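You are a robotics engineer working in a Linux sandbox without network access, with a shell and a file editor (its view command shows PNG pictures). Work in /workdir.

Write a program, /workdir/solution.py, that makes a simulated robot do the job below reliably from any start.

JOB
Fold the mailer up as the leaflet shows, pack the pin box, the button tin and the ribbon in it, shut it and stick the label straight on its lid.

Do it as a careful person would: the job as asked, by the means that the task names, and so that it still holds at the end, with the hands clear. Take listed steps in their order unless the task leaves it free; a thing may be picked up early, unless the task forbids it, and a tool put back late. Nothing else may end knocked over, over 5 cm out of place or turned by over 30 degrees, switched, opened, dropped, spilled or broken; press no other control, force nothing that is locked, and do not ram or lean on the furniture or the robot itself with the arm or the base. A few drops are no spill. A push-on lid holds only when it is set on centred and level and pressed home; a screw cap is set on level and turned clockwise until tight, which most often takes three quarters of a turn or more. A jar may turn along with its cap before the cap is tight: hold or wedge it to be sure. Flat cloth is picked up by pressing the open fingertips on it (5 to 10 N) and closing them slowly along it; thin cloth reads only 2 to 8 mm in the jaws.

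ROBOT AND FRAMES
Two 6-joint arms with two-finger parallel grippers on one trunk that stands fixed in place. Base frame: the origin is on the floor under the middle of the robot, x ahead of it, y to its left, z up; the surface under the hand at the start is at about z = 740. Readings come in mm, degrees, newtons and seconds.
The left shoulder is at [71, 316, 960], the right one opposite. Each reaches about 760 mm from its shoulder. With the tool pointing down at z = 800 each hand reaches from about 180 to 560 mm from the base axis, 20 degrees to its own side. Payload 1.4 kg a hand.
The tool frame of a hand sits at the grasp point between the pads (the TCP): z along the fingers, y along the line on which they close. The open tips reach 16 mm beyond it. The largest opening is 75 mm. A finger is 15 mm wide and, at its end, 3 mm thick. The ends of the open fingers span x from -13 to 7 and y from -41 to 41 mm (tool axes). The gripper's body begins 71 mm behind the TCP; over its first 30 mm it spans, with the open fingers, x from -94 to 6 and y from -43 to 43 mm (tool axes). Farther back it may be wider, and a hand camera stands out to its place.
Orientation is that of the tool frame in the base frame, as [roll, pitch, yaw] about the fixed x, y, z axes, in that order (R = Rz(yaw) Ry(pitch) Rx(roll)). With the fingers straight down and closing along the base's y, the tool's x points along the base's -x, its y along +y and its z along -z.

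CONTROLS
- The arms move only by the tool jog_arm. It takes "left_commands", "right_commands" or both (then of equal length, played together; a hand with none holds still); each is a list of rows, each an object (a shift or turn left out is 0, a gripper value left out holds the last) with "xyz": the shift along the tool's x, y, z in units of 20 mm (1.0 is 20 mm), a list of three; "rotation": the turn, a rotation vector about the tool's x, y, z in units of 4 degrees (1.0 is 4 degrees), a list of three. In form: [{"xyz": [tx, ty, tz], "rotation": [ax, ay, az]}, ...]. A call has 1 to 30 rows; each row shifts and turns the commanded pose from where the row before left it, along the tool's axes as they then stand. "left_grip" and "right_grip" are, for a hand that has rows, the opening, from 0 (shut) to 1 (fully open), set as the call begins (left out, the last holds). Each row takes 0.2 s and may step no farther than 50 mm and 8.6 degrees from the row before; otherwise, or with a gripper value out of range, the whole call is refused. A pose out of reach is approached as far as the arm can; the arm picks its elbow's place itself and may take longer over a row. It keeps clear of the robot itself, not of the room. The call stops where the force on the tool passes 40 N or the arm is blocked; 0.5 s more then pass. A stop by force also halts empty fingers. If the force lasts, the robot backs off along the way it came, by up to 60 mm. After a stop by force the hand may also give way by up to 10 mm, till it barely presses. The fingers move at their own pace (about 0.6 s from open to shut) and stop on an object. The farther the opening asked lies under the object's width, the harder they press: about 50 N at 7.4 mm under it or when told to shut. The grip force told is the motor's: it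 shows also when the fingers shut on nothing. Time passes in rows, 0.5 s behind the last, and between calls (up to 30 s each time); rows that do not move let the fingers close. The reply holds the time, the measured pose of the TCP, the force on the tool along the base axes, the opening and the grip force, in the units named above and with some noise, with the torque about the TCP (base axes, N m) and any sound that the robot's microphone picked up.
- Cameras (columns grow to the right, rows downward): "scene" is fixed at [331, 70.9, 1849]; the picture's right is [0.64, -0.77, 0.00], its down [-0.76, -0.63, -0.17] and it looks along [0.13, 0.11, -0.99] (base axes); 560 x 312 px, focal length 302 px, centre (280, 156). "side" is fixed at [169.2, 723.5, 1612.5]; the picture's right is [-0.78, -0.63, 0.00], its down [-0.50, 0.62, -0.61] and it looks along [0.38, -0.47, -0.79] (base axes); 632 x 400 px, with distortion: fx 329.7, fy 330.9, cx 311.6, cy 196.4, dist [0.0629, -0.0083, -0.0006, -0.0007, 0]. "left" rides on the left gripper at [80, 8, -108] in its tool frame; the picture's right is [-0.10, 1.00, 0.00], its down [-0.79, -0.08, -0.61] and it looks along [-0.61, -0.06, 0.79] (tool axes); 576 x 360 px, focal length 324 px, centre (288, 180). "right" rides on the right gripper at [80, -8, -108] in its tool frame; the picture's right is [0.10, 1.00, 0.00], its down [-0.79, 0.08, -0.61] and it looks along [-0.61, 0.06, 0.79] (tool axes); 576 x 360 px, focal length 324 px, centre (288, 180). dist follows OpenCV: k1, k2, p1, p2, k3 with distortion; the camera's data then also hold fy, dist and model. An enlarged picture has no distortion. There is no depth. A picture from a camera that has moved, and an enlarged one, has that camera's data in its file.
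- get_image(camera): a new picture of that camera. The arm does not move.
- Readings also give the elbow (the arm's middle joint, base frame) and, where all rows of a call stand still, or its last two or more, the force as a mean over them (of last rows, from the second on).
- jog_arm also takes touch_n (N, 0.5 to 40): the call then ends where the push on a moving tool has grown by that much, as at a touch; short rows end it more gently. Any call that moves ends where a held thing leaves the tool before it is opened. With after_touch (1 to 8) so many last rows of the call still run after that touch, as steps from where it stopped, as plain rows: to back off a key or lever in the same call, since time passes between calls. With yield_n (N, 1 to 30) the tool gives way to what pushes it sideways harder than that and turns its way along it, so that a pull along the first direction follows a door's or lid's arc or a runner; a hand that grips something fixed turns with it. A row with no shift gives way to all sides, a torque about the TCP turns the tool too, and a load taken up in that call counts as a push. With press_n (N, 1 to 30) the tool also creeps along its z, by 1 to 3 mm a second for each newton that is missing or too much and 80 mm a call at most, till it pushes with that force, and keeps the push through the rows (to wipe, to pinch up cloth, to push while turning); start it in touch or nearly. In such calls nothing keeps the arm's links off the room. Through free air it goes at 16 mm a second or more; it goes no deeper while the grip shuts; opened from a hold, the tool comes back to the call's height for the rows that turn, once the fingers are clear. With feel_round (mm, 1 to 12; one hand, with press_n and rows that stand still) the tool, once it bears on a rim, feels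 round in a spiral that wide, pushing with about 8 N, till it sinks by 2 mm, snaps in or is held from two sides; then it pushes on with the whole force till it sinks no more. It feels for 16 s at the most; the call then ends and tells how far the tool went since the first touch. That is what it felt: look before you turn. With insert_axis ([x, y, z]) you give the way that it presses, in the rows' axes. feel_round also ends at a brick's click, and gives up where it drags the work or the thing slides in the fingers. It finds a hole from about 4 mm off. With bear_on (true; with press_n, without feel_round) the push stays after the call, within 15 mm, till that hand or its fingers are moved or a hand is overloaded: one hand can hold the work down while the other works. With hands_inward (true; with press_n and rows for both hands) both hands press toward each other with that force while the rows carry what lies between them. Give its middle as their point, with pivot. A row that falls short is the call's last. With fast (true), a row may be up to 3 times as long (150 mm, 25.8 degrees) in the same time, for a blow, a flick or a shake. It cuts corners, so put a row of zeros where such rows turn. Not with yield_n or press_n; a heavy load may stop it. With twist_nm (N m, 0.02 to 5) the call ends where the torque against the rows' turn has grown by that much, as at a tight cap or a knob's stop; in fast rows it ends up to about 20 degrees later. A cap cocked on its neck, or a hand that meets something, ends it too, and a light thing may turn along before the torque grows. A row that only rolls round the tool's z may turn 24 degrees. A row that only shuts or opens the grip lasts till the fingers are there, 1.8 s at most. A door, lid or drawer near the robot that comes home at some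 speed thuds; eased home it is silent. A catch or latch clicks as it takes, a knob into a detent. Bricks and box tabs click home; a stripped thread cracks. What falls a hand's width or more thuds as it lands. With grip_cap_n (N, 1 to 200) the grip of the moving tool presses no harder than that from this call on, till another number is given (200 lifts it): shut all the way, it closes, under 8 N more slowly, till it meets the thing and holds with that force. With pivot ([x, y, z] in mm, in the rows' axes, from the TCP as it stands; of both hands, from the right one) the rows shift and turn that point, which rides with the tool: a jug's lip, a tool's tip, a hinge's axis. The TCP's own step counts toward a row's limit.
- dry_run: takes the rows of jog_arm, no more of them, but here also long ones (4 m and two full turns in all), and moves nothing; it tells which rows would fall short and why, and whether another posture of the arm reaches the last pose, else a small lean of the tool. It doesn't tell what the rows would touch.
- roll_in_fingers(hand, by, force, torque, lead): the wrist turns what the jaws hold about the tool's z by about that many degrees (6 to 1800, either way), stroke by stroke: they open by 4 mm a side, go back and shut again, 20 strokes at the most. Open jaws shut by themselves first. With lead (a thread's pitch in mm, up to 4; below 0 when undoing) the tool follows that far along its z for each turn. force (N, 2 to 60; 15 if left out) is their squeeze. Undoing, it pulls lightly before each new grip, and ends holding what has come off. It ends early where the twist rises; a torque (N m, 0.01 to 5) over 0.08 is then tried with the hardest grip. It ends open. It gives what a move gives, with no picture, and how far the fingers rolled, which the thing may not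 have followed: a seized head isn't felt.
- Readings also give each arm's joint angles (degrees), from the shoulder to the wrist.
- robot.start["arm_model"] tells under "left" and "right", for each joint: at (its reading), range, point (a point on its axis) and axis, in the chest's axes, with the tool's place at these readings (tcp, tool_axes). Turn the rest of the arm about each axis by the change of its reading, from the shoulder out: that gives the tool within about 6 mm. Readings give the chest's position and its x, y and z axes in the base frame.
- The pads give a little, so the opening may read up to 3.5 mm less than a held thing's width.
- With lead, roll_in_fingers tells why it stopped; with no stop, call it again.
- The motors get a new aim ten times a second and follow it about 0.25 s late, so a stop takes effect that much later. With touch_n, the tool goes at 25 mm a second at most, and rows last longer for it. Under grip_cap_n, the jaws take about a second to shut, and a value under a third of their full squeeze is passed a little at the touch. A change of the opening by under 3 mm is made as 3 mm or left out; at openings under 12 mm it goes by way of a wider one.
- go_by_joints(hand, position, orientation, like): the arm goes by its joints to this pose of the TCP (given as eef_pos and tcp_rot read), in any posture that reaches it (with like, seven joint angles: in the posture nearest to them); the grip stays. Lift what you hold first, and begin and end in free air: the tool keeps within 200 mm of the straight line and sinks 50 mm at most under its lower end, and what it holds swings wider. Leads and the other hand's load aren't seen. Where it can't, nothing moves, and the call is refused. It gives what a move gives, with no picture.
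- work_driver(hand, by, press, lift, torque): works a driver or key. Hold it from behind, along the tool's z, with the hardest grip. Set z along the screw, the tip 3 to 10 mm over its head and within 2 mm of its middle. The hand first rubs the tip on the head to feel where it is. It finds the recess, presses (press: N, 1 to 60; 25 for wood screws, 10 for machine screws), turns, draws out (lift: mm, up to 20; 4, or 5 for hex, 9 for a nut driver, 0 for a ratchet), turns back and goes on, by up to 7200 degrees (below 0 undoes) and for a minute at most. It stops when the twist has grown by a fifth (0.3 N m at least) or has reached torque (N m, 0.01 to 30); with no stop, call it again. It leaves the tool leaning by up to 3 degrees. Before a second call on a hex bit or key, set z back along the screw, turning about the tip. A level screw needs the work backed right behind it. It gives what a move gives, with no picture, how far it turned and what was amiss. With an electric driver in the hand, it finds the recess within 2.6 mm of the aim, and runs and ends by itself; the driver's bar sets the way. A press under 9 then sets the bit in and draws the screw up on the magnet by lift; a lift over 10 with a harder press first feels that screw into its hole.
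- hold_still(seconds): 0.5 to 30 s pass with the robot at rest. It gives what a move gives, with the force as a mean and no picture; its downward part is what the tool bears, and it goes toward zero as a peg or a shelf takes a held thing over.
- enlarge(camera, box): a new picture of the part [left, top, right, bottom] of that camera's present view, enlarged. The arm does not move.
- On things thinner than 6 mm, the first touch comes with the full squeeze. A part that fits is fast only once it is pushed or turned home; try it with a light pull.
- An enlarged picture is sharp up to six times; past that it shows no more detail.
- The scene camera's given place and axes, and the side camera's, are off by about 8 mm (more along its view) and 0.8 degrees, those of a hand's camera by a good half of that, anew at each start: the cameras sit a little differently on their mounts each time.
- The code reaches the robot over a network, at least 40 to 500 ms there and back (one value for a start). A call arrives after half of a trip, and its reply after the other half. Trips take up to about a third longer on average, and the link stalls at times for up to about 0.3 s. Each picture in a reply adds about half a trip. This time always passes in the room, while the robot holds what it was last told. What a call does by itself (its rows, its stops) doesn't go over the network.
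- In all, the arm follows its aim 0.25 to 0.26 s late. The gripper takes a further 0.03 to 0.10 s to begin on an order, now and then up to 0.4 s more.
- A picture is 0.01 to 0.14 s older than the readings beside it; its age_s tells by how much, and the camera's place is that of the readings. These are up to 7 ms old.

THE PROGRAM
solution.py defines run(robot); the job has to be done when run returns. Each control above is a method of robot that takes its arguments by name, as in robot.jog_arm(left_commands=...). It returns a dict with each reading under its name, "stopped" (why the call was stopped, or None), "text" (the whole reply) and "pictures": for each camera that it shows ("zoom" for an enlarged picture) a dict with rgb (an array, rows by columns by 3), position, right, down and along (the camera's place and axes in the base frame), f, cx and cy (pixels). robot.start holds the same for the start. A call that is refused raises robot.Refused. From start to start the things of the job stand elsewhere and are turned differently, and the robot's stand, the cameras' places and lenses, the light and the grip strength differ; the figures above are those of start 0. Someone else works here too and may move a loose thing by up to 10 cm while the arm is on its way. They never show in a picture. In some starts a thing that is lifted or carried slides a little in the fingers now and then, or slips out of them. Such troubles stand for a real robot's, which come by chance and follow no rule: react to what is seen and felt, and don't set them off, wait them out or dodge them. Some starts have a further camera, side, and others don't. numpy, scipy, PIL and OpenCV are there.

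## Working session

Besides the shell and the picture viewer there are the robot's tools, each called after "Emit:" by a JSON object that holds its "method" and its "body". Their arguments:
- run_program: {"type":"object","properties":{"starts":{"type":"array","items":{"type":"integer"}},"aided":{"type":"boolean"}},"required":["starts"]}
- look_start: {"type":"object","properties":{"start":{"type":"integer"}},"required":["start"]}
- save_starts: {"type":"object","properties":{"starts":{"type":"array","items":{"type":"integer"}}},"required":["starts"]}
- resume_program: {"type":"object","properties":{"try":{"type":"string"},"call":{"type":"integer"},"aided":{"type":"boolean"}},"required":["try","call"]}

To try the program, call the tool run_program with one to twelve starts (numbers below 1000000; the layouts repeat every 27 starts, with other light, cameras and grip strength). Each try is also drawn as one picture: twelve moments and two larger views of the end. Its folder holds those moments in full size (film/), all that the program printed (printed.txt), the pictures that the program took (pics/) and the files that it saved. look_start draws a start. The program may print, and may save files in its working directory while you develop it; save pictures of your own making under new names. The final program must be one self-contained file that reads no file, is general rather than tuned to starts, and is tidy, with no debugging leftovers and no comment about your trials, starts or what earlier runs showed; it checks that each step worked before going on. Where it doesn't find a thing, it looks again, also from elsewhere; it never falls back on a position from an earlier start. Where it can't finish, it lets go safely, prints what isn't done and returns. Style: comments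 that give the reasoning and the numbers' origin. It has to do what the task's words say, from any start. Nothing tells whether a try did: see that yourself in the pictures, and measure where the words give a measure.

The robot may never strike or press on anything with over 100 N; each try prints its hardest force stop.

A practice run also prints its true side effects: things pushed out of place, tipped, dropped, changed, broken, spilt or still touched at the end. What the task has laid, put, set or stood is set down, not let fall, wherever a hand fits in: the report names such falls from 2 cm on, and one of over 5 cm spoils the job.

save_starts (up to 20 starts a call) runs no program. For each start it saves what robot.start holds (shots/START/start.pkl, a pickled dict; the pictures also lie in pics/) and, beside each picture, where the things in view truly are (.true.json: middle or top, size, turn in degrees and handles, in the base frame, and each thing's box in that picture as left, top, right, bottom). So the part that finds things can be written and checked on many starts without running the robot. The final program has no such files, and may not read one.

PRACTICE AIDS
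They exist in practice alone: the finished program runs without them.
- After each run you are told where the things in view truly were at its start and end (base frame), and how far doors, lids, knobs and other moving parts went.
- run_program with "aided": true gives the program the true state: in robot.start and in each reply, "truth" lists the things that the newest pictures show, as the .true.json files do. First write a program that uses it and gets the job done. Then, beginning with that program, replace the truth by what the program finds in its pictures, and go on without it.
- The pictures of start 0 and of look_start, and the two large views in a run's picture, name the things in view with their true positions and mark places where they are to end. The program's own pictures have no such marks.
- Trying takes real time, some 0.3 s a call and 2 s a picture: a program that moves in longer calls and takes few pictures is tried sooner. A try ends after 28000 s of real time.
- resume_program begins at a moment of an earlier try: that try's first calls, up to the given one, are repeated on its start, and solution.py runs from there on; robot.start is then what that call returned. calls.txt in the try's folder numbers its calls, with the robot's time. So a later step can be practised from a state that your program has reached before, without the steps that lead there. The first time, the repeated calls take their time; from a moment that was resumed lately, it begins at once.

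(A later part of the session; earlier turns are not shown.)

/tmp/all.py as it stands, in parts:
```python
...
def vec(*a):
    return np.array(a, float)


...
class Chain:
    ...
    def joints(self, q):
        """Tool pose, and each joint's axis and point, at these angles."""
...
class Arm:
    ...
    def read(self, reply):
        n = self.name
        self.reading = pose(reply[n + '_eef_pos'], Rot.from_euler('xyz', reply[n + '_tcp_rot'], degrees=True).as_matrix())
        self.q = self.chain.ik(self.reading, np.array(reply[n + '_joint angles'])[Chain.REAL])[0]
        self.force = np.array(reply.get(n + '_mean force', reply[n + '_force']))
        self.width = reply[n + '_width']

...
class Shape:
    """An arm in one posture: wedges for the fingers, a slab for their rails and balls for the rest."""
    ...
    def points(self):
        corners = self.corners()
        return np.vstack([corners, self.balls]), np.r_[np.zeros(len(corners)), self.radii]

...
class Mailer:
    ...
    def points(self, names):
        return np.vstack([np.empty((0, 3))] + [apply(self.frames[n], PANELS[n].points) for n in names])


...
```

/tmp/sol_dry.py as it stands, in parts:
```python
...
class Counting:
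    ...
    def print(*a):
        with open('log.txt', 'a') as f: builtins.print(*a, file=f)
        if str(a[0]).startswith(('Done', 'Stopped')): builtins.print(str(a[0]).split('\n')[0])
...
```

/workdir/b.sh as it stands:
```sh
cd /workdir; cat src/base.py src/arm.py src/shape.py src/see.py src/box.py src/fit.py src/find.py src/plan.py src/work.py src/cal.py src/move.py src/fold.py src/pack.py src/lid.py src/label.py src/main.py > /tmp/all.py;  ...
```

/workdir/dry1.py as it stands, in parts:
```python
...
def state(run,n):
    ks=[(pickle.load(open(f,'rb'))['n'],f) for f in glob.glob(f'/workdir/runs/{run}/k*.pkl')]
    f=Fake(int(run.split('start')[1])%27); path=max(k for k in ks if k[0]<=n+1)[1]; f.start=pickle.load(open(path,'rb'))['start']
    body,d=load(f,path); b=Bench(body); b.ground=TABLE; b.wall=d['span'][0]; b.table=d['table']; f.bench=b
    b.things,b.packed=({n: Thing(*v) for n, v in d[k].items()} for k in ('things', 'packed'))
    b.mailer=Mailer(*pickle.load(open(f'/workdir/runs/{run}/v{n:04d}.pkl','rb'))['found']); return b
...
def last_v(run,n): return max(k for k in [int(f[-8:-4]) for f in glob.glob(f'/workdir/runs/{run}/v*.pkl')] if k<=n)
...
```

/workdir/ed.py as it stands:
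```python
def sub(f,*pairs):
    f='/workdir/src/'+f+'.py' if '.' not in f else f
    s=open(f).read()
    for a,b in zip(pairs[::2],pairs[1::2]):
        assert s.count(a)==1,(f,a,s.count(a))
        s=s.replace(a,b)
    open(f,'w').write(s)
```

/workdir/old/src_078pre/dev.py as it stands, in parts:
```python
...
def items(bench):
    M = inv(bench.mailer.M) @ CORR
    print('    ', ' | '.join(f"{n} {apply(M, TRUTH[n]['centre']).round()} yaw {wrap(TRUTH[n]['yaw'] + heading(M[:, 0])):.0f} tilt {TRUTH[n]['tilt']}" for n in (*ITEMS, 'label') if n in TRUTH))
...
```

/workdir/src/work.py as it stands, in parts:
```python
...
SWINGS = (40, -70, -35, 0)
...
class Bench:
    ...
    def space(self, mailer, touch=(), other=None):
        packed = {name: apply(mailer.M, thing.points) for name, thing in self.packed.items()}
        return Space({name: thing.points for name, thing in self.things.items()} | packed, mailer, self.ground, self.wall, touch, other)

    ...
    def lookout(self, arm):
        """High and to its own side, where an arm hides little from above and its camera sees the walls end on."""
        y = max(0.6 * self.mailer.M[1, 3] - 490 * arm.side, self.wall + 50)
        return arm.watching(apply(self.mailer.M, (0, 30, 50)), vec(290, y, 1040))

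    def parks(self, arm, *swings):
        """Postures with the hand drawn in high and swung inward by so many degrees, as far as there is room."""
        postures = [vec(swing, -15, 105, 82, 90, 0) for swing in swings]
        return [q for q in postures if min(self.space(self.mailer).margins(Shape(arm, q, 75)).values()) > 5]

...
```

```bash
cd /workdir && cat dry1.py | head -50; cat src/cal.py
```

```text
# dry1.py run survey_call step_index [stop]: kinematic run from a saved survey
import sys; A=sys.argv[1:]; sys.argv=sys.argv[:1]; __name__='x'
exec(open('/workdir/dry.py').read())
import glob
def state(run,n):
    ks=[(pickle.load(open(f,'rb'))['n'],f) for f in glob.glob(f'/workdir/runs/{run}/k*.pkl')]
    f=Fake(int(run.split('start')[1])%27); path=max(k for k in ks if k[0]<=n+1)[1]; f.start=pickle.load(open(path,'rb'))['start']
    body,d=load(f,path); b=Bench(body); b.ground=TABLE; b.wall=d['span'][0]; b.table=d['table']; f.bench=b
    b.things,b.packed=({n: Thing(*v) for n, v in d[k].items()} for k in ('things', 'packed'))
    b.mailer=Mailer(*pickle.load(open(f'/workdir/runs/{run}/v{n:04d}.pkl','rb'))['found']); return b
if A:
    b=state(A[0],int(A[1]))
    for st in leaflet(b)[int(A[2]):int(A[3]) if A[3:] else int(A[2])+1]:
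        try: st.achieve()
        except Trouble as e: print('Stopped',e); break
def last_v(run,n): return max(k for k in [int(f[-8:-4]) for f in glob.glob(f'/workdir/runs/{run}/v*.pkl')] if k<=n)
def show(b, strokes, n=3):
    out=[(s.cost+crowding(b.examine(s,-60)),s) for s in strokes]
    for c,s in sorted(out,key=lambda x:x[0])[:n]: note(f'{c:.1f}',s)
def spy(plan, b, n=2):
    def pp(self, strokes, helpers):
        for a in {s.arm for s in strokes}: show(self,[s for s in strokes if s.arm is a],n); show(self,helpers(self.body.other(a)),1)
        return NO_PLAN
    old=Bench.plan_pair; Bench.plan_pair=pp
    try: plan(b)
    finally: Bench.plan_pair=old
    p=plan(b); print('PAIR',round(p[0],1)); note('',*p[1:])
def qs(b,s):
    q=None
    for k in s.keys:
        T=k.placed(b.mailer.M,s.side)[0]; q,l=s.arm.solve(T) if q is None else s.arm.follow(T,q); print(q.round(),round(l))
def draw(b,*strokes):
    im=np.full((420,640,3),255,np.uint8); P=lambda p:np.int32(np.c_[320-np.atleast_2d(p)[:,1]*.55,450-np.atleast_2d(p)[:,0]*.55])
    cv2.polylines(im,[P(b.table.reshape(-1,2))],True,(0,0,0))
    for pts,c in [(t.points,(0,150,0)) for t in b.things.values()]+[(b.mailer.points(PANELS),(200,100,0))]+[(sh.points()[0],(0,0,255)) for s in strokes for sh in s.shapes]:
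        for p in P(pts): cv2.circle(im,tuple(map(int,p)),1,c)
    for x in (170,300,400,500): cv2.line(im,tuple(map(int,P([x,-30])[0])),tuple(map(int,P([x,30])[0])),(0,0,0))
    cv2.imwrite('/workdir/m1.png',im)


# ---------------------------------------------------------------------------------------------- getting ready

def view_postures(bench, arm, count=9):
    """Postures in which the hand's camera shows much of the blank's outline, with the joints as unlike as can be."""
    rng, found, M, space = np.random.default_rng(0), [], bench.mailer.M, bench.space(bench.mailer)
    for _ in range(5000):
        T = pose(apply(M, rng.uniform([-130, -110, 105], [130, 110, 180])), lean(*rng.uniform(0, [360, 48, 360])))
        eye, sight = apply(T, LENS), T[:3, :3] @ vec(-0.45, 0, 0.89)
        hit = apply(inv(M), eye + sight * (TABLE - eye[2]) / sight[2])
        if sight[2] < -0.6 and np.hypot(hit[0], hit[1] - 40) < 100 and eye[2] > TABLE + 215 and len(found) < 80:
            q, left = arm.solve(T)
            # With the elbow bent by less than this, the views are up to a centimetre off what the others tell.
            if left < 0.5 and q[2] > 48 and arm.room(q) > 6 and min(space.margins(Shape(arm, q, 75)).values()) > 12:
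                found.append(q)
    if len(found) < count:
        raise Trouble(f'the {arm.name} hand cannot get a view of the blank')
    qs, chosen = np.array(found) / vec(15, 15, 25, 20, 20, 60), [0]
    while len(chosen) < count:
        chosen.append(np.argmax(np.linalg.norm(qs[:, None] - qs[chosen], axis=2).min(1)))
    return sorted((found[i] for i in chosen), key=lambda q: q[5])


def find_blank(bench, blank):
    """The flat blank, the table and the leaflet, as the scene camera has them."""
    for camera in bench.viewpoints():
        if camera == 'scene':
            pic = bench.body.look(camera)
            M, share = blank.find(pic)
            if share > 0.65:
                bench.table, foot = table_and_leaflet(pic, M)
                bench.wall = next(y for y in range(-900, 0, 10) if y >= bench.wall or bench.on_top(450, y) and bench.on_top(550, y))
                if foot is not None:
                    bench.things['leaflet'] = Thing(foot @ pose(10 * Y, turn(X, -25)), (520, 10, 330), 16)
                return M
    raise Trouble('the flat mailer is nowhere to be seen')


def calibrate(bench):
    """The readings are degrees off, the scene camera by centimetres. The flat blank is a known target for both."""
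    body, blank = bench.body, Blank()
    bench.mailer = Mailer(find_blank(bench, blank))
    for _ in range(3):
        bench.rest(*body.arms)
        bench.mailer, views = Mailer(find_blank(bench, blank)), {arm: [] for arm in body.arms}
        for arm in body.arms:
            for q in view_postures(bench, arm):
                with contextlib.suppress(Trouble):
                    bench.travel(arm, q, 75)
                    body.wait()
                    views[arm].append(body.look(arm.name))
            bench.rest(arm)
        unmoved = np.dot(gap(bench.mailer.M, find_blank(bench, blank)), (1, 3)) < 8
        M, errors, misfit = adjust(blank, views, bench.mailer.M)
        print('calibrated', unmoved, M[:2, 3].round(1), round(heading(M[:, 0]), 1), round(misfit, 2)) #dev
        if unmoved and misfit < 2.5:
            break
    else:
        raise Trouble('the views of the flat mailer do not agree')
    for arm, e in zip(views, errors):
        arm.offset, arm.mount, arm.base = arm.corrected(e)
    pic = body.close_up('scene', bench.mailer.points(PANELS))
    bench.mailer, pic.doubts = Mailer(M), vec(8, 8, 16, 1, 1, 1)
    _, _, (body.overhead,) = RIM.fit(bench.mailer, np.full(len(PANELS) + 3, 1e-3), [pic])
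    calibrated(bench, pic, _) #dev
    find_blank(bench, blank)


def find_label(bench, likely=None):
    """The label's pose, with y toward the end that is still on the feeder: the free one faces the worker."""
    T = bench.find('label', likely)
    T = T @ pose(0 * Z, turn(Z, 180 * (T[0, 1] < 0)))
    bench.things.update(label=Thing(T, SIZES['label']), feeder=Thing(T @ pose(vec(0, 47, -SIZES['feeder'][2])), SIZES['feeder']))
    bench.wall = min(bench.wall, bench.where('feeder')[1, 3] - 210)         # it has elbow room on either side
    return T


def find_items(bench, names=ITEMS, **likely):
    """Those in likely have been handled and must be found. One that was only seen before may be hidden by now."""
    for name in sorted(names, key=lambda name: (name in bench.packed, name in likely, name)):
        needed = name in likely or bench.where(name) is None
        with contextlib.suppress(*[Trouble] * (not needed)):
            bench.note_item(name, bench.find(name, likely.get(name, bench.where(name)), needed))


def find_board(bench):
    """It lies under the row of items."""
    a, b = max(itertools.combinations([bench.things[name].T[:3, 3] for name in ITEMS], 2), key=lambda pair: np.linalg.norm(pair[0] - pair[1]))
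    outline = Outline('board', bench.body.look('scene'), on_table(*(a + b)[:2] / 2, heading(b - a) + 90))
    x, score = outline.refine(np.zeros(3), 50, 30)
    inspected(bench, 'board', 'scene', outline, x, score) #dev
    bench.things['board'] = Thing(outline.placed(x * (score > outline.surely - EXPECTED)), SIZES['board'], 4)


def look_around(bench):
    """Someone may have moved what is still on the table, or the mailer may have pushed it."""
    find_items(bench, ITEMS.keys() & bench.things)
    with contextlib.suppress(Trouble):
        bench.uncover(bench.where('board')[:3, 3])
        T = bench.inspect('board', 'scene', bench.where('board'), 40, 25)
        if T is not None:
            bench.things['board'] = Thing(T, SIZES['board'], 4)


def get_ready(bench):
    calibrate(bench)
    find_label(bench)
    find_items(bench)
    find_board(bench)
    for name in ITEMS:
        bench.note_item(name, bench.standing(name, bench.where(name)))
    feet = [thing.points[thing.points[:, 2] < TABLE + 15, :2] for thing in bench.things.values()]
    bench.ground, bench.table = TABLE, cv2.convexHull(np.float32(np.vstack([bench.table[:, 0]] + feet)))
```

```bash
cd /workdir && sh b.sh && cat > t37.py <<'E'
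import sys; sys.argv=sys.argv[:1]
exec(open('/workdir/dry1.py').read())
b=state('091_start322', last_v('091_start322', 869))
print(b.wall, b.table.reshape(-1,2).round().tolist(), {k:t.T[:2,3].round() for k,t in b.things.items()})
for sw in SWINGS:
    for arm in b.body.arms:
        q=vec(sw,-15,105,82,90,0); s=Shape(arm,q,75); p,r=s.points()
        print(sw, arm.name, len(b.parks(arm,sw)), 'tips', s.T[:3,3].round(), 'y', (p[:,1]-r).min().round(), (p[:,1]+r).max().round(), 'z', (p[:,2]+r).max().round(), arm.chain.joints(q)[2][2:5].round().tolist())
E
python3 t37.py; ls runs/091_start322/film | head -20; sed -n '848,873p' runs/091_start322/calls.txt | tr '\n' ';'
```

```text
-590 [[1007.0, 217.0], [1001.0, 316.0], [997.0, 326.0], [896.0, 486.0], [889.0, 488.0], [858.0, 495.0], [654.0, 542.0], [608.0, 551.0], [605.0, 551.0], [592.0, 548.0], [519.0, 534.0], [414.0, 515.0], [290.0, 491.0], [287.0, 491.0], [281.0, 489.0], [278.0, 489.0], [274.0, 473.0], [201.0, 155.0], [163.0, -19.0], [159.0, -44.0], [157.0, -60.0], [156.0, -117.0], [158.0, -263.0], [160.0, -307.0], [163.0, -338.0], [371.0, -594.0], [632.0, -599.0], [636.0, -598.0], [640.0, -597.0], [659.0, -583.0], [662.0, -577.0], [677.0, -548.0], [689.0, -525.0], [993.0, 117.0], [1004.0, 186.0]] {'leaflet': array([676., -45.]), 'label': array([ 329., -337.]), 'feeder': array([ 373., -320.]), 'board': array([565., 225.]), 'ribbon': array([575., 307.]), 'button tin': array([553., 152.]), 'pin box': array([565., 229.])}
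40 left 1 tips [ 201.  179. 1014.] y 79.0 370.0 z 1318.0 [[23.0, 331.0, 1215.0], [211.0, 174.0, 1275.0], [249.0, 142.0, 1207.0]]
40 right 1 tips [ 206. -176. 1016.] y -372.0 -75.0 z 1320.0 [[23.0, -331.0, 1215.0], [211.0, -174.0, 1275.0], [249.0, -142.0, 1207.0]]
-70 left 1 tips [ 125.  472. 1015.] y 210.0 582.0 z 1319.0 [[43.0, 255.0, 1215.0], [127.0, 485.0, 1275.0], [144.0, 531.0, 1207.0]]
-70 right 1 tips [ 122. -482. 1015.] y -584.0 -213.0 z 1319.0 [[44.0, -255.0, 1215.0], [127.0, -485.0, 1275.0], [144.0, -531.0, 1207.0]]
-35 left 1 tips [ 213.  404. 1016.] y 227.0 502.0 z 1320.0 [[20.0, 272.0, 1215.0], [221.0, 413.0, 1275.0], [262.0, 441.0, 1207.0]]
-35 right 1 tips [ 215. -412. 1017.] y -506.0 -230.0 z 1321.0 [[20.0, -272.0, 1215.0], [221.0, -413.0, 1275.0], [262.0, -441.0, 1207.0]]
0 left 1 tips [ 246.  297. 1016.] y 239.0 358.0 z 1319.0 [[12.0, 300.0, 1215.0], [257.0, 300.0, 1275.0], [306.0, 300.0, 1207.0]]
0 right 1 tips [ 250. -301. 1017.] y -360.0 -238.0 z 1321.0 [[12.0, -300.0, 1215.0], [257.0, -300.0, 1275.0], [306.0, -300.0, 1207.0]]
00_0s.png
01_73s.png
02_144s.png
03_321s.png
04_564s.png
05_727s.png
06_941s.png
07_1286s.png
08_1460s.png
09_1612s.png
10_1983s.png
11_2246s.png
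848 1424.9 s enlarge;849 1430.1 s jog_arm;850 1435.0 s jog_arm;851 1436.0 s hold_still;852 1436.1 s enlarge;853 1436.2 s get_image;854 1437.3 s enlarge;855 1437.5 s get_image;856 1437.7 s enlarge;857 1437.9 s enlarge;858 1438.0 s enlarge;859 1439.0 s enlarge;860 1439.1 s enlarge;861 1439.3 s get_image;862 1439.5 s enlarge;863 1439.7 s enlarge;864 1439.8 s enlarge;865 1440.8 s enlarge;866 1440.9 s enlarge;867 1441.1 s enlarge;868 1446.4 s jog_arm;869 1451.8 s jog_arm;870 1452.5 s go_by_joints;871 1453.5 s go_by_joints;872 1458.3 s jog_arm;873 1459.4 s hold_still;
```

```bash
cd /workdir && grep -h -o "^ *([0-9]*) [a-z].*" runs/091_start*/log.txt | grep -v "pin box\|button tin\|ribbon\|board\|label " | sed 's/^ *([0-9]*) //; s/[0-9]\+/N/g' | cut -c1-150 | sort | uniq -c | sort -rn; cat > t38.py <<'E'
import sys; sys.argv=sys.argv[:1]
exec(open('/workdir/dry1.py').read())
for r in sorted(glob.glob('runs/091_start*')+glob.glob('runs/090_start3[01][567]')):
    r=r[5:]
    try: b=state(r, last_v(r, 500))
    except Exception as e: continue
    a=b.body.right; p,rad=Shape(a,b.lookout(a),75).points(); i=np.argmin(p[:,1]-rad)
    print(r, round(b.wall), 'lookout min y', round((p[:,1]-rad)[i]), p[i].round())
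E
python3 t38.py
```

```text
    661 head pan, tilt: [-N.N, N.N]
     34 stopped in row N (left hand): the held thing left the tool; the commanded pose is now the measured one
     23 stopped in row N (right hand): the held thing left the tool; the commanded pose is now the measured one
     22 heard: click
      5 the right forearm leant on something, up to N N
      3 stopped in row N (right hand): the force on the tool passed its limit at N N (the readings are from after the stop); the commanded pose is now the mea
      3 stopped in row N (left hand): the force on the tool passed its limit at N N (the readings are from after the stop); the commanded pose is now the meas
      2 stopped (right hand): the held thing left the tool; the commanded pose is now the measured one
      2 left hand out of reach, approached as far as the arm can: row N (row N: the arm would meet the other arm; short by N.N mm and N.N degrees)
      1 the left forearm leant on something, up to N N
      1 stopped in row N (right hand): the arm was blocked; the commanded pose is now the measured one
      1 stopped (left hand): the held thing left the tool; the commanded pose is now the measured one
      1 right hand out of reach, approached as far as the arm can: row N (row N: the arm would meet the robot's body; short by N.N mm and N.N degrees)
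```

```bash
cd /workdir && grep -n -B4 -A1 "leant on" runs/091_start*/log.txt | grep -v "head pan" | cut -c1-200; sed -i 's/except Exception as e: continue/except ValueError as e: continue/' t38.py; python3 t38.py; grep -h -i "lean\|ram" runs/091_start*/printed.txt | head
```

```text
runs/091_start302/log.txt-65-SAVED k02 call 303
runs/091_start302/log.txt-66-== lift the left inner wall #0 call 303 real 780 cpu 102
runs/091_start302/log.txt-67-  * 6.5 left -1 {deg: 50, tilt: 16} card:3
runs/091_start302/log.txt-68-  <306> 0.65 at [394. 200.] -95 err 0.3 -0.4 -0.1 
runs/091_start302/log.txt:69:   (316) the left forearm leant on something, up to 5 N
runs/091_start302/log.txt-70-  [317] tipped tip [155.9 -27.   10. ] w 58.1 f [  2.    0.3 -24.3]: B=86 lbe=-13 LI=55 | M 0.9 0.4 0.0 
--
runs/091_start322/log.txt-142-  (477) pin box right 0.19 at [386.  46. 743.] by [ 0.7 -2.1 -0.2] err [-178.1 -185.5] -8.4
runs/091_start322/log.txt-143-  (478) pin box right 0.19 at [215. 230. 740.] by [ 1.7  2.  -1.8] err [-349.1   -1.8] -10.9
runs/091_start322/log.txt-144-  (479) pin box right 0.17 at [248. 357. 740.] by [-5.1 -3.8  0. ] err [-315.9  125.7] -85.8
runs/091_start322/log.txt-145-  (480) pin box right 0.01 at [288. 358. 740.] by [16.9 14.5 12.7] err [-275.9  126.6] -85.4
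runs/091_start322/log.txt:146:   (482) the right forearm leant on something, up to 8 N
runs/091_start322/log.txt:147:   (483) the right forearm leant on something, up to 7 N
runs/091_start322/log.txt-148-  (484) pin box scene 0.32 at [564. 229. 748.] by [4.2 2.  2.5] err [ 0.7 -2.1] -0.1
runs/091_start322/log.txt-149-  (486) pin box left 0.00 at [529. 201. 748.] by [ -29.3  -29.3 -121.3] err [-35.  -30.9] 56.1
runs/091_start322/log.txt-150-  (488) pin box left 0.10 at [434. 616. 740.] by [-11.8   6.  -90. ] err [-130.1  384.6] -11.7
runs/091_start322/log.txt-151-  (489) pin box right 0.00 at [529. 201. 748.] by [ -29.3  -29.3 -121.3] err [-35.  -30.9] 56.1
runs/091_start322/log.txt:152:   (491) the right forearm leant on something, up to 7 N
runs/091_start322/log.txt:153:   (492) the right forearm leant on something, up to 6 N
runs/091_start322/log.txt-154-  (494) pin box scene 0.38 at [565. 230. 748.] by [4.2 2.5 2.5] err [ 0.7 -1.6] -0.1
--
runs/091_start322/log.txt-251-  (864) pin box right 0.23 at [368. 203. 743.] by [-2.7 -4.4 -9.2] err [-195.8  -28.4] 2.4
runs/091_start322/log.txt-252-  (865) pin box right 0.17 at [252. 360. 740.] by [ 17.2  -3.  -14.7] err [-311.4  128.3] 78.9
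runs/091_start322/log.txt-253-  (866) pin box right 0.16 at [223. 228. 740.] by [  9.5   3.2 -90.7] err [-340.6   -3.7] 76.6
runs/091_start322/log.txt-254-  (867) pin box right 0.00 at [300. 386. 740.] by [12.5  3.3  9.2] err [-263.7  154.9] 3.0
runs/091_start322/log.txt:255:   (869) the right forearm leant on something, up to 10 N
runs/091_start322/log.txt-256-   (869) stopped in row 22 (right hand): the arm was blocked; the commanded pose is now the measured one
```

```bash
cd /workdir && sed -i "s#'runs/#'/workdir/runs/#g; s#r=r\[5:\]#r=r[14:]#" t38.py && python3 t38.py
```

```text
090_start306 -460 lookout min y -432 [ 290. -415. 1042.]
090_start307 -537 lookout min y -516 [ 283. -499. 1039.]
090_start315 -520 lookout min y -493 [ 292. -476. 1041.]
090_start316 -510 lookout min y -495 [ 285. -478. 1050.]
090_start317 -420 lookout min y -380 [ 283. -363. 1045.]
091_start298 -610 lookout min y -456 [ 290. -439. 1041.]
091_start299 -590 lookout min y -526 [ 287. -509. 1041.]
091_start300 -380 lookout min y -355 [ 285. -338. 1043.]
091_start302 -460 lookout min y -425 [ 286. -408. 1047.]
091_start304 -380 lookout min y -356 [ 288. -339. 1045.]
091_start308 -420 lookout min y -392 [ 286. -375. 1040.]
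091_start309 -830 lookout min y -489 [ 291. -472. 1043.]
091_start316 -490 lookout min y -475 [ 286. -458. 1050.]
091_start321 -490 lookout min y -454 [ 286. -437. 1044.]
091_start322 -590 lookout min y -454 [ 289. -437. 1043.]
091_start323 -710 lookout min y -498 [ 287. -481. 1033.]
```

```bash
cd /workdir && cat > /tmp/e3.py <<'E'
from ed import sub
sub('work', "self.wall + 50)", "self.wall + 65)",
"""        postures = [vec(swing, -15, 105, 82, 90, 0) for swing in swings]
        return [q for q in postures if min(self.space(self.mailer).margins(Shape(arm, q, 75)).values()) > 5]
""", """        def roomy(q):
            margins = self.space(self.mailer).margins(Shape(arm, q, 75))
            return min(margins.values()) > 5 and (q[0] >= 0 or margins['wall'] > 80)     # the wall may run askew beside the trunk
        return list(filter(roomy, [vec(swing, -15, 105, 82, 90, 0) for swing in swings]))
""")
E
PYTHONPATH=. python3 /tmp/e3.py; sh b.sh; tail -30 /tmp/dry/20.txt | cut -c1-200; cat src/move.py
```

```text
  * 19.2 left -1 {u: 55, tilt: 26} 
  <> [389. 193.] -100  F=73 B=90 rfe=86 lfe=86 rbe=86 lbe=86 RO=50 LO=50
== roll the right inner wall over #0 call 319 real 2867 cpu 1445
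  here inf free 18.2 best 15.2 after 31
  * move [406. 260.] -77 x1.0 right 1 {u: 55, tilt: 34} card:8
  <> [406. 260.] -77  F=73 B=90 rfe=86 lfe=86 rbe=86 lbe=86 RO=50 LO=50
  * 14.8 right 1 {pitch: 42, v: 15} reach:-3 things:8 card:-0 touched:4
  * 14.8 left -1 {u: 55, tilt: 42} reach:5 card:3 arm:6
  <> [406. 260.] -77  F=90 B=90 rfe=90 lfe=86 rbe=90 lbe=86 RO=90 LO=50
== roll the left inner wall over #0 call 354 real 2879 cpu 1456
  * 6.0 left -1 {pitch: 42, v: 15} card:-0 touched:4
  * 6.0 right 1 {u: 45, tilt: 42} card:8
  <> [406. 260.] -77  F=90 B=90 rfe=90 lfe=90 rbe=90 lbe=90 RO=90 LO=90
== pack the pin box #0 call 376 real 2881 cpu 1457
  * 2.8 left 1 {place: [51, -1], tilt: 0, roll: 0} card:3
  TROUBLE the hands have no room for it @strokes_of self.do(*strokes_of(direct(arm)), put)
== pack the pin box #0 call 381 real 2883 cpu 1459
  * 2.8 left 1 {place: [51, -1], tilt: 0, roll: 0} card:3
  TROUBLE the hands have no room for it @strokes_of self.do(*strokes_of(direct(arm)), put)
== pack the pin box #0 call 386 real 2886 cpu 1461
  * 2.8 left 1 {place: [51, -1], tilt: 0, roll: 0} card:3
  TROUBLE the hands have no room for it @strokes_of self.do(*strokes_of(direct(arm)), put)
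== pack the pin box #0 call 391 real 2888 cpu 1462
  * 2.8 left 1 {place: [51, -1], tilt: 0, roll: 0} card:3
  TROUBLE the hands have no room for it @strokes_of self.do(*strokes_of(direct(arm)), put)
== pack the pin box #0 call 396 real 2890 cpu 1464
  * 2.8 left 1 {place: [51, -1], tilt: 0, roll: 0} card:3
  TROUBLE the hands have no room for it @strokes_of self.do(*strokes_of(direct(arm)), put)
Stopped: there is no room to pack the pin box.
Not done: pack the pin box, pack the button tin, pack the ribbon, fold the right lid wing, fold the left lid wing, fold the tuck flap, shut the lid, lay the label on the lid, stick the label down stra


# ---------------------------------------------------------------------------------------------- holding and moving the mailer

LID_TOP = 62.0          # height of the shut lid
DICE = np.random.default_rng(0)
EFFORT = 5              # by how much a plan's score has to gain for a move of the mailer to be worth it


def by_front_wall(bench, arm, D=None, force=9):
    """The jaws take the front wall from above, stand it upright and press the mailer down by it, or take it along by D."""
    wall = PANELS['front wall']

    def make(u, tilt, rest=bench.angle('front wall')):
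        def at(deg, width, force=0):
            point = apply(about(wall.hinge, wall.axis, deg), (u, -88, CARD / 2))
            return Key(point, turn(wall.axis, deg - 90) @ lean(0, tilt, 0), width, push=-force * Z, angles={'front wall': deg})
        keys = [at(rest, 36).back(55), at(rest, 36), at(rest, CARD), at(90, CARD, force)]
        return keys if D is None else keys + along(keys[3], D) + [key.moved(0, carried=D) for key in keys[1::-1]]

    return variants([arm], make, ['front wall'], u=around(55, 10, 3, 1), tilt=around(42, 8, 4, 0, 2 if D is None else 0.5))


def on_side_wall(arm, force=17):
    """Shut fingers press on the top of a side wall, leaning away from the lid's wing. Their edge lies aslant, as that top is narrow."""
    def make(v, toward, tilt):
        down = Key((91, v, 64 + 3 * sin(tilt)), lean(toward, tilt, toward - 90), 0).moved(-3 * cos(tilt) * X)
        return [down.back(45).moved(10 * Z), down.moved(6 * Z), down, down.moved(0, push=-force * Z, angles={'lid': 60})]

    return variants([arm], make, list(PANELS), v=around(-20, 12, 1, 1), toward=around(-24, 12, 0, 2), tilt=around(45, 8, 1, 1))


def along(key, D):
    return [key.moved(0, carried=between(np.eye(4), D, t)) for t in np.linspace(0, 1, 4)]


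def by_pressing(bench, D, arms, places, height, force):
    """Two fingertips press on level card and take it along by D: they grip it twice as well as the table does."""
    def make(u, toward, tilt):
        R = lean(toward, tilt, toward)
        down = Key((u, -8, height + 6 * abs(R[2, 0])), R, 56, angles={'floor': 0})
        keys = [down.back(45).moved((10 + bench.angle('floor')) * Z, angles={}), down.moved(8 * Z), down, down.moved(0, push=-force * Z)]
        shift = apply(D, down.point) - down.point
        dragging = down.moved(0, push=force * (0.45 * shift / max(np.linalg.norm(shift), 10) - Z))
        return keys + along(dragging, D) + [key.moved(0, carried=D) for key in keys[::-3]]

    headings = {base + off: abs(off) / 10 for base in (0, 180) for off in (0, -20, 20, -40, 40)}
    tilts = around(30, 15, 2, 1) if height > CARD else around(0, 15, 1, 2)      # on the lid, two hands have to lean apart
    return variants(arms, make, ['lid'] * (height > CARD), side=1, u=places, toward=headings, tilt=tilts)


def plan_move(bench, D):
    arms, shut = bench.body.arms, bench.angle('lid') > 80
    if bench.angle('front wall') > 50 and not shut:
        return bench.plan([stroke for arm in arms for stroke in by_front_wall(bench, arm, D, 1)])
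    end, height = (64, LID_TOP) if shut else (124, CARD)

    def own_end(arm):
        return by_pressing(bench, D, [arm], {end * arm.side: 0}, height, 7)

    # One hand alone hardly turns the mailer about itself, so it takes the end that has farther to go.
    ways = {u: np.linalg.norm(apply(D, u * X) - u * X) for u in (end, -end)}
    alone = {u: 20 - 10 * far / max(ways.values()) for u, far in ways.items()}
    return best_of([bench.plan_pair(own_end(arms[0]), own_end), bench.plan(by_pressing(bench, D, arms, alone, height, 10))])


def move_toward(bench, goal):
    """One leg of the way; pressing fingertips slip by a fifth of it, and must stay on their panel."""
    M, walled = bench.mailer.M, bench.angle('front wall') > 50 and bench.angle('lid') <= 80
    most = 1 / max(1, *np.divide(gap(M, goal), (220, 45) if walled else (110, 35)))
    for share in (most, 0.6 * most, 0.3 * most):
        D = inv(M) @ between(M, goal, share)
        _, *strokes = plan_move(bench, D)
        if strokes:
            break
    else:
        raise Trouble('no hand has room to move the mailer')
    note(f'move {goal[:2, 3].round()} {heading(goal[:, 0]):.0f} x{share:.1f}', *strokes) #dev
    # Briskly: the back wall sinks by most of a degree for each second of sliding.
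    if walled:
        with bench.gripped(strokes[0]):
            bench.go(strokes[0], *strokes[0].keys[5:8], squeeze=CARD, mm=40, deg=8)
    else:
        with bench.pressed(*strokes):
            count = int(np.dot(gap(np.eye(4), D), (1, 2.2)) / 50) + 1       # the same for both hands, to keep them in step
            bench.body.play({stroke.arm: bench.rows(stroke, stroke.keys[4:9], 40, 8, count) for stroke in strokes})
            bench.mailer = bench.mailer.carried(D)
        bench.mailer = Mailer(between(M, goal, 0.85 * share), bench.mailer.angles)


def likely_places(bench, strokes):
    """Poses that the mailer can be slid to, first those that promise room for strokes like these (planned at HANDIEST)."""
    M, room = bench.mailer.M, bench.clearance()
    card = apply(inv(M), bench.mailer.points(PANELS))
    feet = cv2.convexHull(np.float32(card[(card[:, 2] < 25) & (card[:, 1] > -90), :2]))[:, 0]
    parts = [np.c_[shape.points()] for stroke in strokes for shape in stroke.shapes]
    hands = np.unique(12 * np.round(np.vstack(parts + [np.r_[HANDIEST[:3, 3], 0]]) / 12), axis=0)
    hands = hands[hands[:, 2] - hands[:, 3] < TABLE + 110]

    def awkward(T):
        off = np.r_[T[:2, 3] - HANDIEST[:2, 3], heading(T[:, 0]) + 90] / (45, 170, 22)
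        spare = room(apply(T @ inv(HANDIEST), hands[:, :3]), hands[:, 3]) - 15
        return off @ off + np.dot(gap(M, T), (1 / 100, 1 / 35)) + min(0.3 * crowding(spare), 9) + 0.3 * max(0, 22 - room(apply(T, card)))

    offset = DICE.uniform(-1, 1, 3) * (15, 15, 7.5)     # so that a second search tries other places
    grid = [on_table(*x + offset) for x in itertools.product(range(305, 486, 30), range(-280, 321, 30), range(-135, -44, 15))]
    for T in sorted((T for T in grid if room(apply(T, card)) > 12), key=awkward):
        tightest = min(18, room(apply(M, card)) - 2, room(apply(T, card)) - 2)
        if (all(room(apply(between(M, T, t), card)) > tightest for t in np.arange(0.1, 1, 0.1))
                and all(bench.on_top(*apply(T, (*foot, 0))[:2]) for foot in feet)):
            yield T


def make_room(bench, plan):
    """The strokes of plan(bench). The mailer is moved first if they would have much more room elsewhere."""
    here = plan(bench)
    free = plan(bench.supposing(HANDIEST, things={})) if here[0] > EFFORT else here
    if here[0] >= free[0] + EFFORT:
        look_around(bench)
        here = plan(bench)
    for tolerance in (bench.tolerance, np.inf):
        if here[0] < free[0] + EFFORT:
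            break
        least, goal = here[0] - EFFORT, None
        for n, T in enumerate(likely_places(bench, free[1:])):
            least, goal = best_of([(least, goal), (plan(bench.supposing(T))[0], T)])
            if least < free[0] + 1 + 0.5 * n or n > (40 if least < np.inf else 150):
                break
        print(f'  here {here[0]:.1f} free {free[0]:.1f} best {least:.1f} after', locals().get('n')) #dev
        if (here[0] if goal is None else least) > free[0] + tolerance:
            return strokes_of(NO_PLAN)
        if goal is None:
            break
        left = np.inf
        while left > 1:
            move_toward(bench, goal)
            bench.survey()
            before, left = left, np.divide(gap(bench.mailer.M, goal), (20, 6)).max()
            if left > before - 0.4:
                break
        here = plan(bench)
        if here[0] < least + EFFORT:
            break
    return strokes_of(here)


class Step:
    """One thing to achieve: plan finds its strokes, do makes them, and done judges by what was seen afterwards."""
    tries = 4
    after = ()          # steps that have to come first
    needs = ()          # steps that are made good first, if they no longer hold
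    loose = ()          # creases that may have any angle afterwards
    others = ()         # how several creases lie if it fails

    def __init__(self, bench, what):
        self.bench, self.what, self.made = bench, what, 0

    def attempt(self):
        self.do(*make_room(self.bench, self.plan))

    def look(self):
        self.bench.survey(self.loose, self.others)

    def recover(self):
        for last in (False, True):
            try:
                self.bench.back_off()
                self.look()
                return look_around(self.bench)
            except Trouble:
                if last:
                    raise

    def achieve(self):
        why, self.made = 'it did not stay', 0
        for _ in range(self.tries + 3):
            if self.done() or self.made >= self.tries:
                break
            for step in self.needs:
                step.achieve()
            announce(self) #dev
            self.bench.latest = None
            try:
                self.attempt()
                self.look()
                self.made += 1
            except Trouble as trouble:
                print('  TROUBLE', trouble, whence(trouble)) #dev
                why = trouble
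                if not isinstance(trouble, Moved):
                    self.made += 1
                    self.bench.failed += filter(None, [self.bench.latest])
                if self.bench.latest or not isinstance(trouble, NoRoom):
                    self.recover()
                if isinstance(trouble, NoRoom):
                    raise
        if not self.done():
            raise Trouble(f'could not {self.what} ({why})')
```

```bash
cd /workdir && cat src/pack.py src/find.py; cp solution.py /tmp/sol_dry.py; SEED=3 SOL=/tmp/sol_dry.py nohup nice python3 dry.py 20 11 12 16 > /tmp/dry_all.txt 2>&1 &
```

```text
# ---------------------------------------------------------------------------------------------- packing

# In a zigzag (u, v), which leaves room for the fingertips between them and 10 mm for the lid's wings at the ends.
SLOTS = {'pin box': (51, -1), 'button tin': (-2, 19), 'ribbon': (-46, -7)}
GENTLE = 9              # N; several times what these things weigh, and far from denting them


def clasp(foot, toward, tilt, width, roll=0):
    """The jaws around a thing whose foot is at this place, their tips 2 mm above what it stands on."""
    point = (2 + 6 * sin(abs(tilt))) * Z + (2 - 6 * sin(tilt)) * way(toward)
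    R = turn(way(toward), roll)
    return Key(foot + R @ point + width / 2 * sin(abs(roll)) * Z, R @ lean(toward, tilt, toward), width)


def tilt_inside(v):
    """Only a hand that leans over the front wall by about this much fits in between that wall and the lid."""
    return 34.5 + 0.45 * v


def out_of_mailer(key):
    return 90 * unit(1.4 * Z - key.R[:, 2])


def put_keys(key, out):
    return [key.moved(out), key.moved(0.6 * out), key.moved(0.25 * out), key] + [key.moved(t * out, width=key.width + 6) for t in (0, 0.5, 1)]


class Pack(Step):
    """Takes an item into the mailer. If it cannot be gripped as that needs, it is first set down nearer by and turned."""
    tries = 6

    def __init__(self, bench, name):
        super().__init__(bench, 'pack the ' + name)
        self.name, self.size, self.likely, self.tidied = name, ITEMS[name], {}, 0
        self.round = self.size[0] == self.size[1]

    def done(self):
        """In the mailer, and neither where the wings and the flap come down nor in the way of the next item."""
        if self.name not in self.bench.packed:
            return False
        T = self.bench.packed[self.name].T
        half = vec(*self.size) / 2 if self.round else np.abs(T[:3, :3]) @ self.size / 2
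        clear = abs(T[0, 3]) + half[0] < 74 and T[1, 3] - half[1] > -39
        in_place = (np.abs(T[:2, 3] - SLOTS[self.name]) < (8, 14)).all() or len(self.bench.packed) == len(ITEMS)
        return clear and in_place or self.tidied >= 3

    def look(self):
        super().look()
        find_items(self.bench, **self.likely)
        self.likely = {}

    def taken(self, place):
        return any(np.hypot(*thing.T[:2, 3] - place) < 22 for name, thing in self.bench.packed.items() if name != self.name)

    def picks(self, bench, arms, tilts, turns):
        def make(turned, tilt):
            T = inv(bench.mailer.M) @ self.bench.where(self.name)
            key = clasp(T[:3, 3], heading(T[:, 0]) + turned, tilt, self.size[turned % 180 == 0])
            opened = key.moved(0, width=min(75, key.width + 24))
            return [opened.moved(45 * Z), opened.moved(22 * Z), opened, key, key.moved(45 * Z)]

        turns = range(0, 360, 15) if self.round else turns
        return variants(arms, make, [self.name, 'board'], side=1, turned=dict.fromkeys(turns, 0), tilt=tilts)

    def puts_in_mailer(self, arm):
        """Near a side wall the hand leans away from that too, as the fingers thicken upward; the thing then lands on its
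        edge and settles by 5 mm. Where no place on the floor is left, it goes on top of the others."""
        def make(place, tilt, roll):
            roll += place[0] / 4
            key = clasp(vec(*place, CARD + self.size[2] * self.taken(place)), -90 - roll / 3, tilt_inside(place[1]) + tilt, self.size[1], roll)
            return put_keys(key, out_of_mailer(key))

        places = [(u + du, v + dv) for u, v in SLOTS.values() for du, dv in ((0, 0), (-3, 0), (3, 0), (0, -4), (0, 3))]
        places = {place: np.hypot(*vec(*place) - SLOTS[self.name]) ** 0.5 + 12 * self.taken(place) for place in places if abs(place[0]) + self.size[1] / 2 < 72}
        return variants([arm], make, [self.name], side=1, place=places, tilt=around(0, 3, 1, 1, 0.3), roll=around(0, 3, 1, 1))

    def puts_on_table(self, pick):
        """To a free place between the thing and the mailer, and turned so that it can be taken as packing needs it."""
        bench, M = self.bench, self.bench.mailer.M
        start = apply(inv(M), bench.where(self.name)[:3, 3]) * vec(1, 1, 0)
        taken = np.vstack([thing.points for other, thing in bench.things.items() if other != self.name] + [bench.mailer.points(PANELS)])
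        spots = [t * start + (1 - t) * vec(np.sign(start[0]) * u, 0, 0) for t in (0.1, 0.3, 0.5) for u in (150, 200, 250, 320)]
        spots = {tuple(spot): 0 for spot in spots if np.linalg.norm((taken - apply(M, spot))[:, :2], axis=1).min() > 55}

        def make(spot, toward):
            return put_keys(clasp(vec(*spot), toward, pick.how['tilt'], pick.keys[3].width), 40 * Z)

        towards = around(-90, 20, 4, 4) if pick.how['turned'] % 180 == 0 else {-140: 0, -40: 0, -160: 1, -20: 1}
        return variants([pick.arm], make, [self.name], side=1, spot=spots, toward=towards)

    def plan_tidying(self, bench):
        """No finger fits between a wall and an item that is too near it, so shut ones press on its top and draw it along."""
        start = bench.packed[self.name].T[:2, 3]
        shift = min((slot - start for slot in SLOTS.values()), key=lambda shift: np.hypot(*shift) + 100 * self.taken(start + shift))
        ahead = unit((*shift, 0.1))

        def make(tilt, roll):
            top, roll = vec(*start, CARD + self.size[2] - 2) + 9 * self.round * ahead, roll + start[0] / 4
            on_it = clasp(top, -90 - roll / 3, tilt_inside(start[1] + shift[1] / 2) + tilt, 0, roll)
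            drawing, there = on_it.moved(0, push=1.8 * ahead - 4 * Z), on_it.moved((*shift, 8))
            return [on_it.moved(out_of_mailer(on_it)), on_it.moved(8 * Z), on_it.moved(0, push=-4 * Z), drawing, *[drawing.moved((*shift, 0))] * 2,
                    there.moved(-8 * Z, push=-2 * Z), there, there.moved(out_of_mailer(on_it))]

        strokes = variants(bench.body.arms, make, list(ITEMS), side=1, tilt=around(0, 5, 2, 1, 0.3), roll=around(0, 5, 1, 1))
        return bench.plan_pair(strokes, functools.partial(on_side_wall, force=8))

    def tidy(self, stroke, holder):
        self.tidied += 1
        with self.bench.pressed(holder):
            self.bench.approach(stroke)
            self.bench.poise(stroke, stroke.keys[1])
            self.bench.go(stroke, *stroke.keys[2:], mm=5)
        self.likely = {self.name: self.bench.mailer.M @ shifted(self.bench.packed[self.name].T, stroke.keys[4].point - stroke.keys[3].point)}

    def attempt(self):
        def direct(arm, bench):
            return bench.plan(self.picks(bench, [arm], around(tilt_inside(SLOTS[self.name][1]), 5, 3, 3, 1.5), (0, 180)))

        def putting(supposed):
            """The mailer may be moved for that, but not into the way of the taking."""
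            plan = supposed.plan(self.puts_in_mailer(arm))
            return NO_PLAN if plan[0] < np.inf and supposed.things and direct(arm, supposed)[0] > score + EFFORT else plan

        def anyhow(bench):
            return self.picks(bench, bench.body.arms, around(18, 6, 6, 6, 0.3), (0, 90, 180, 270))

        bench = self.bench
        if self.name in bench.packed:
            return self.tidy(*make_room(bench, self.plan_tidying))
        if not bench.packed and not self.made:
            find_items(bench)
        if bench.plan(anyhow(bench))[0] > 12:
            make_room(bench, lambda supposed: supposed.plan(anyhow(supposed)))
        # An arm that reaches far across the other's side has little strength and aim left.
        across = bench.where(self.name)[1, 3] / 60
        score, arm = best_of([(direct(arm, bench)[0] + max(0, arm.side * across), arm) for arm in bench.body.arms])
        staged = NO_PLAN
        if score > 12:
            for first, pick in bench.ranked(anyhow(bench), {}, 3):
                staged = best_of([staged] + [(12 + first + second, pick, put) for second, put in bench.ranked(self.puts_on_table(pick), {})])
        if staged[0] < score:
            note('staged', *staged[1:]) #dev
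            return self.do(*staged[1:])
        put, = make_room(bench, putting)
        self.do(*strokes_of(direct(arm, bench)), put)

    def do(self, pick, put):
        bench, arm = self.bench, pick.arm
        bench.rest(bench.body.other(arm))
        bench.approach(pick)
        bench.body.settle(arm)
        T = bench.where(self.name)
        seen = bench.inspect(self.name, arm.name, T, 10, 12)
        if seen is None:
            self.likely = {self.name: T}
            raise Moved(f'the {self.name} was moved')
        # From so low the camera judges well what lies across its view, but not how far off it is.
        across = unit(arm.now[:3, 1] * vec(1, 1, 0))
        T = shifted(T, across * ((seen - T)[:3, 3] @ across))
        bench.note_item(self.name, T)
        pick.revise()
        _, near, around_it, shut, up = pick.keys
        bench.poise(pick, near)
        bench.go(pick, around_it, mm=8)
        bench.go(pick, *[shut] * 7, squeeze=75, grip_cap_n=GENTLE)
        if abs(arm.width - shut.width + 1) > 4:
            raise Trouble(f'the jaws missed the {self.name}')
        bench.go(pick, up, squeeze=75)
        bench.note_item(self.name, None)
        self.likely = {self.name: put.keys[3].placed(bench.mailer.M, 1)[0] @ inv(shut.placed(bench.mailer.M, 1)[0]) @ T}
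        planned = bench.mailer
        try:
            bench.begin(put, load=1)
        except Trouble:
            # Back to where it came from, rather than let it fall.
            pick.keys = [key.moved(0, carried=inv(bench.mailer.M) @ planned.M) for key in put_keys(shut, up.point - shut.point)]
            bench.approach(pick, load=1)
            self.set_down(pick)
            raise
        self.set_down(put)

    def set_down(self, put):
        bench, keys = self.bench, put.keys
        for key in keys[1:3]:
            if put.arm.width < 8:
                raise Trouble(f'the {self.name} slipped out of the jaws')
            bench.poise(put, key, squeeze=75)
        bench.go(put, *[keys[3].moved(-2 * Z, push=-1.5 * Z)] * 2, mm=6, squeeze=75)
        peek(bench, f'down {keys[3].point}', put) #dev
        bench.go(put, *[keys[4].moved(-2 * Z, push=-1.5 * Z)] * 3, *keys[5:])


# ---------------------------------------------------------------------------------------------- seeing the other things

ITEMS = {'pin box': (56, 36, 16), 'button tin': (45, 45, 16), 'ribbon': (48, 48, 16)}
SIZES = {**ITEMS, 'label': (55, 80, 0), 'board': (100, 230, 8), 'feeder': (120, 110, 75)}
# What each thing has more of than its surroundings, from the logarithms of red, green and blue: these keep their
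# differences in light and shadow. The clipping leaves out the wood's own yellow and the card's blue.
MARKS = {'pin box': lambda r, g, b: np.maximum((r + g) / 2 - b, 0.5),
         'button tin': lambda r, g, b: np.maximum(b - g, 0.05),
         'ribbon': lambda r, g, b: np.minimum(r, b),
         'label': lambda r, g, b: np.minimum(r, b),
         'board': lambda r, g, b: b - r,
         'anything packed': lambda r, g, b: np.maximum(r, (r + b) / 2) - g,     # under the lamp, glare bleaches their colours
         'any change': lambda *rgb: rgb - 0.7 * np.mean(rgb, axis=0)}
# The share of its outline that stands out in a close-up of each; grain and shadows on the wood pass for pale things most.
SURELY = {'pin box': 0.52, 'button tin': 0.52, 'ribbon': 0.67, 'label': 0.7, 'board': 0.4, 'anything packed': 0.54, 'any change': 0.88}
EXPECTED = 0.1          # so much less will do where the thing was expected


def on_card(T):
    return np.isclose(T[2, 3], TABLE + CARD)


class Outline:
    """Finds a thing of known size that stands on the plane of the frame F, by the contrast across its outline."""

    def __init__(self, name, pic, F, look=None):
        look = look or ('anything packed' if on_card(F) else name)
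        self.pic, self.F, self.size, self.marks = pic, F, vec(*SIZES[name]), np.array(MARKS[look](*pic.logs), ndmin=3)
        self.round, self.surely = self.size[0] == self.size[1], SURELY[look]
        self.wall = self.size[2] * (on_card(F) or name not in ('ribbon', 'board'))      # the others have their mark on their sides too
        if self.round:
            self.out = np.array([way(deg) for deg in range(0, 360, 9)])
            self.points = self.out * self.size / 2
        else:
            self.out = np.repeat([X, Y, -X, -Y], 10, axis=0)
            self.points = (self.out + cross(self.out, Z) * np.tile(np.linspace(-0.85, 0.85, 10), 4)[:, None]) * self.size / 2

    def shown(self, pts):
        px = self.pic.pixels(apply(self.F, pts)) - 0.5
        return np.array([ndimage.map_coordinates(mark, [px[..., 1], px[..., 0]], order=1, mode='nearest') for mark in self.marks])

    def scores(self, poses, step):
        """For each x, y, yaw: the share of the outline that stands out over this step (mm)."""
        c, s = (f(poses[:, 2])[:, None, None] for f in (cos, sin))
        pts, out = (c * a - s * cross(a, Z) for a in (self.points, self.out))
        pts = pts + poses[:, None] * vec(1, 1, 0) + self.size[2] * Z
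        pts -= self.wall * Z * (((apply(inv(self.F), self.pic.T[:3, 3]) - pts) * out).sum(2, keepdims=True) > 0)
        contrast = self.shown(pts - step * out) - self.shown(pts + step * out)
        contrast = contrast[0] if len(contrast) == 1 else 10 * (contrast ** 2).sum(0)
        return (contrast / (np.abs(contrast) + 0.15)).mean(1)

    def refine(self, x, reach, sway=90):
        """The best x, y, yaw within reach (mm) and sway (degrees) of x, and its score."""
        for step in (5, 2.5, 1.2, 0.5):
            turned = np.degrees(2 * step / self.size.max())
            grid = [by * np.arange(-np.ceil(far / by), np.ceil(far / by) + 1) for far, by in ((reach, step), (reach, step), (sway * (not self.round), turned))]
            poses = x + np.array(list(itertools.product(*grid)))
            x, reach, sway = poses[self.scores(poses, max(step, 1.5)).argmax()], 1.5 * step, 1.5 * turned
        return x, self.scores(x[None], 3)[0]

    def candidates(self, *reach, count=3):
        """Likely poses within reach (along x and y) of the frame's origin, the best first."""
        poses = np.array(list(itertools.product(*[np.arange(-far, far + 1, 7.0) for far in reach], [0])))
        scores = np.max([self.scores(poses + yaw * Z, 9) for yaw in ([0] if self.round else (0, 45, 90, 135))], axis=0)
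        found = []
        for _ in range(3 * count):
            best = poses[scores.argmax()]
            scores[np.linalg.norm(poses - best, axis=1) < 40] = -9
            found.append(self.refine(best, 10))
        return [x for x, score in sorted(found, key=lambda pair: -pair[1])[:count] if score > self.surely / 3.5]

    def placed(self, x):
        return self.F @ pose(x * vec(1, 1, 0), turn(Z, x[2]))


def largest(mask):
    _, parts, stats, _ = cv2.connectedComponentsWithStats(np.uint8(mask))
    return np.uint8(parts == 1 + np.argmax(np.r_[stats[1:, 4], 0]))


def table_and_leaflet(pic, M):
    """The corners of the table as far as it shows, and the foot of the leaflet, which leans back behind the blank."""
    r, g, b = pic.logs
    card, k = largest(pic.tealness()[0] > 0.2), np.ones((3, 3), np.uint8)
    beside = (cv2.dilate(card, k, iterations=8) > cv2.dilate(card, k, iterations=2)) & (r - b > 0.3)
    warm, bright = np.median((r - b)[beside]), np.median(g[beside])
    wood = cv2.morphologyEx(np.uint8((r - b > warm - 0.2) & (g > bright - 0.3)), cv2.MORPH_OPEN, k)
    flat = pic.on_level(np.dstack(np.meshgrid(*map(np.arange, pic.size))) + 0.5, TABLE)
    table = cv2.convexHull(np.float32(flat[largest(wood | cv2.dilate(card, k, iterations=2)) > 0][:, :2]))
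    paper = (r - b < warm - 0.17) & (r > g - 0.06) & (g > bright - 0.25) & (flat[..., 0] > M[0, 3] + 100) & (np.abs(flat[..., 1] - M[1, 3]) < 600)
    sheet = flat[largest(cv2.morphologyEx(np.uint8(paper), cv2.MORPH_OPEN, k)) > 0]
    if len(sheet) < 500:
        return table, None
    corners = cv2.approxPolyDP(cv2.convexHull(np.float32(sheet[:, :2])), 9, True)[:, 0]
    feet = [on_table(*(a + c) / 2, heading(c - a)) for a, c in zip(corners, np.roll(corners, -1, 0)) if a[1] - c[1] > 200]
    return table, min(feet, key=lambda T: T[0, 3], default=None)
```

```bash
cd /workdir && sed -n 1,200p dry.py | grep -n "CAL\|SEED\|Pool\|SOL" ; sleep 420; cat /tmp/dry_all.txt; tail -n 2 /tmp/dry/{20,11}.txt | cut -c1-150
```

```text
3:exec(compile(open(os.environ.get('SOL','/workdir/solution.py')).read(),os.environ.get('SOL','/workdir/solution.py'),'exec'))
5:LAY=pickle.load(open('/workdir/lay.pkl','rb')); rng=np.random.default_rng(int(os.environ.get('SEED',0)))
27:    if os.environ.get('CAL'):
47:    global rng; rng=np.random.default_rng([int(os.environ.get("SEED",0)),i]); out=io.StringIO(); t0=time.time(); f=Fake(i)
56:    for r in mp.Pool(2).imap_unordered(one,ids): print(r,flush=True)
11: 109s calls 475 sim 1018s moves 5 tries 24 troubles 0 staged 0 
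20: 201s calls 601 sim 1311s moves 12 tries 27 troubles 0 staged 0 
12: 128s calls 546 sim 1236s moves 11 tries 25 troubles 0 staged 0 
16: 160s calls 550 sim 1185s moves 10 tries 26 troubles 0 staged 0 
==> /tmp/dry/20.txt <==
  <> [409. 145.] -88  F=90 B=90 LID=90 T=90 rfe=90 lfe=90 rbe=90 lbe=90
Done: the mailer is folded, packed, shut and labelled.

==> /tmp/dry/11.txt <==
  <> [427.  87.] -89  F=90 B=90 LID=90 T=90 rfe=90 lfe=90 rbe=90 lbe=90
Done: the mailer is folded, packed, shut and labelled.
```

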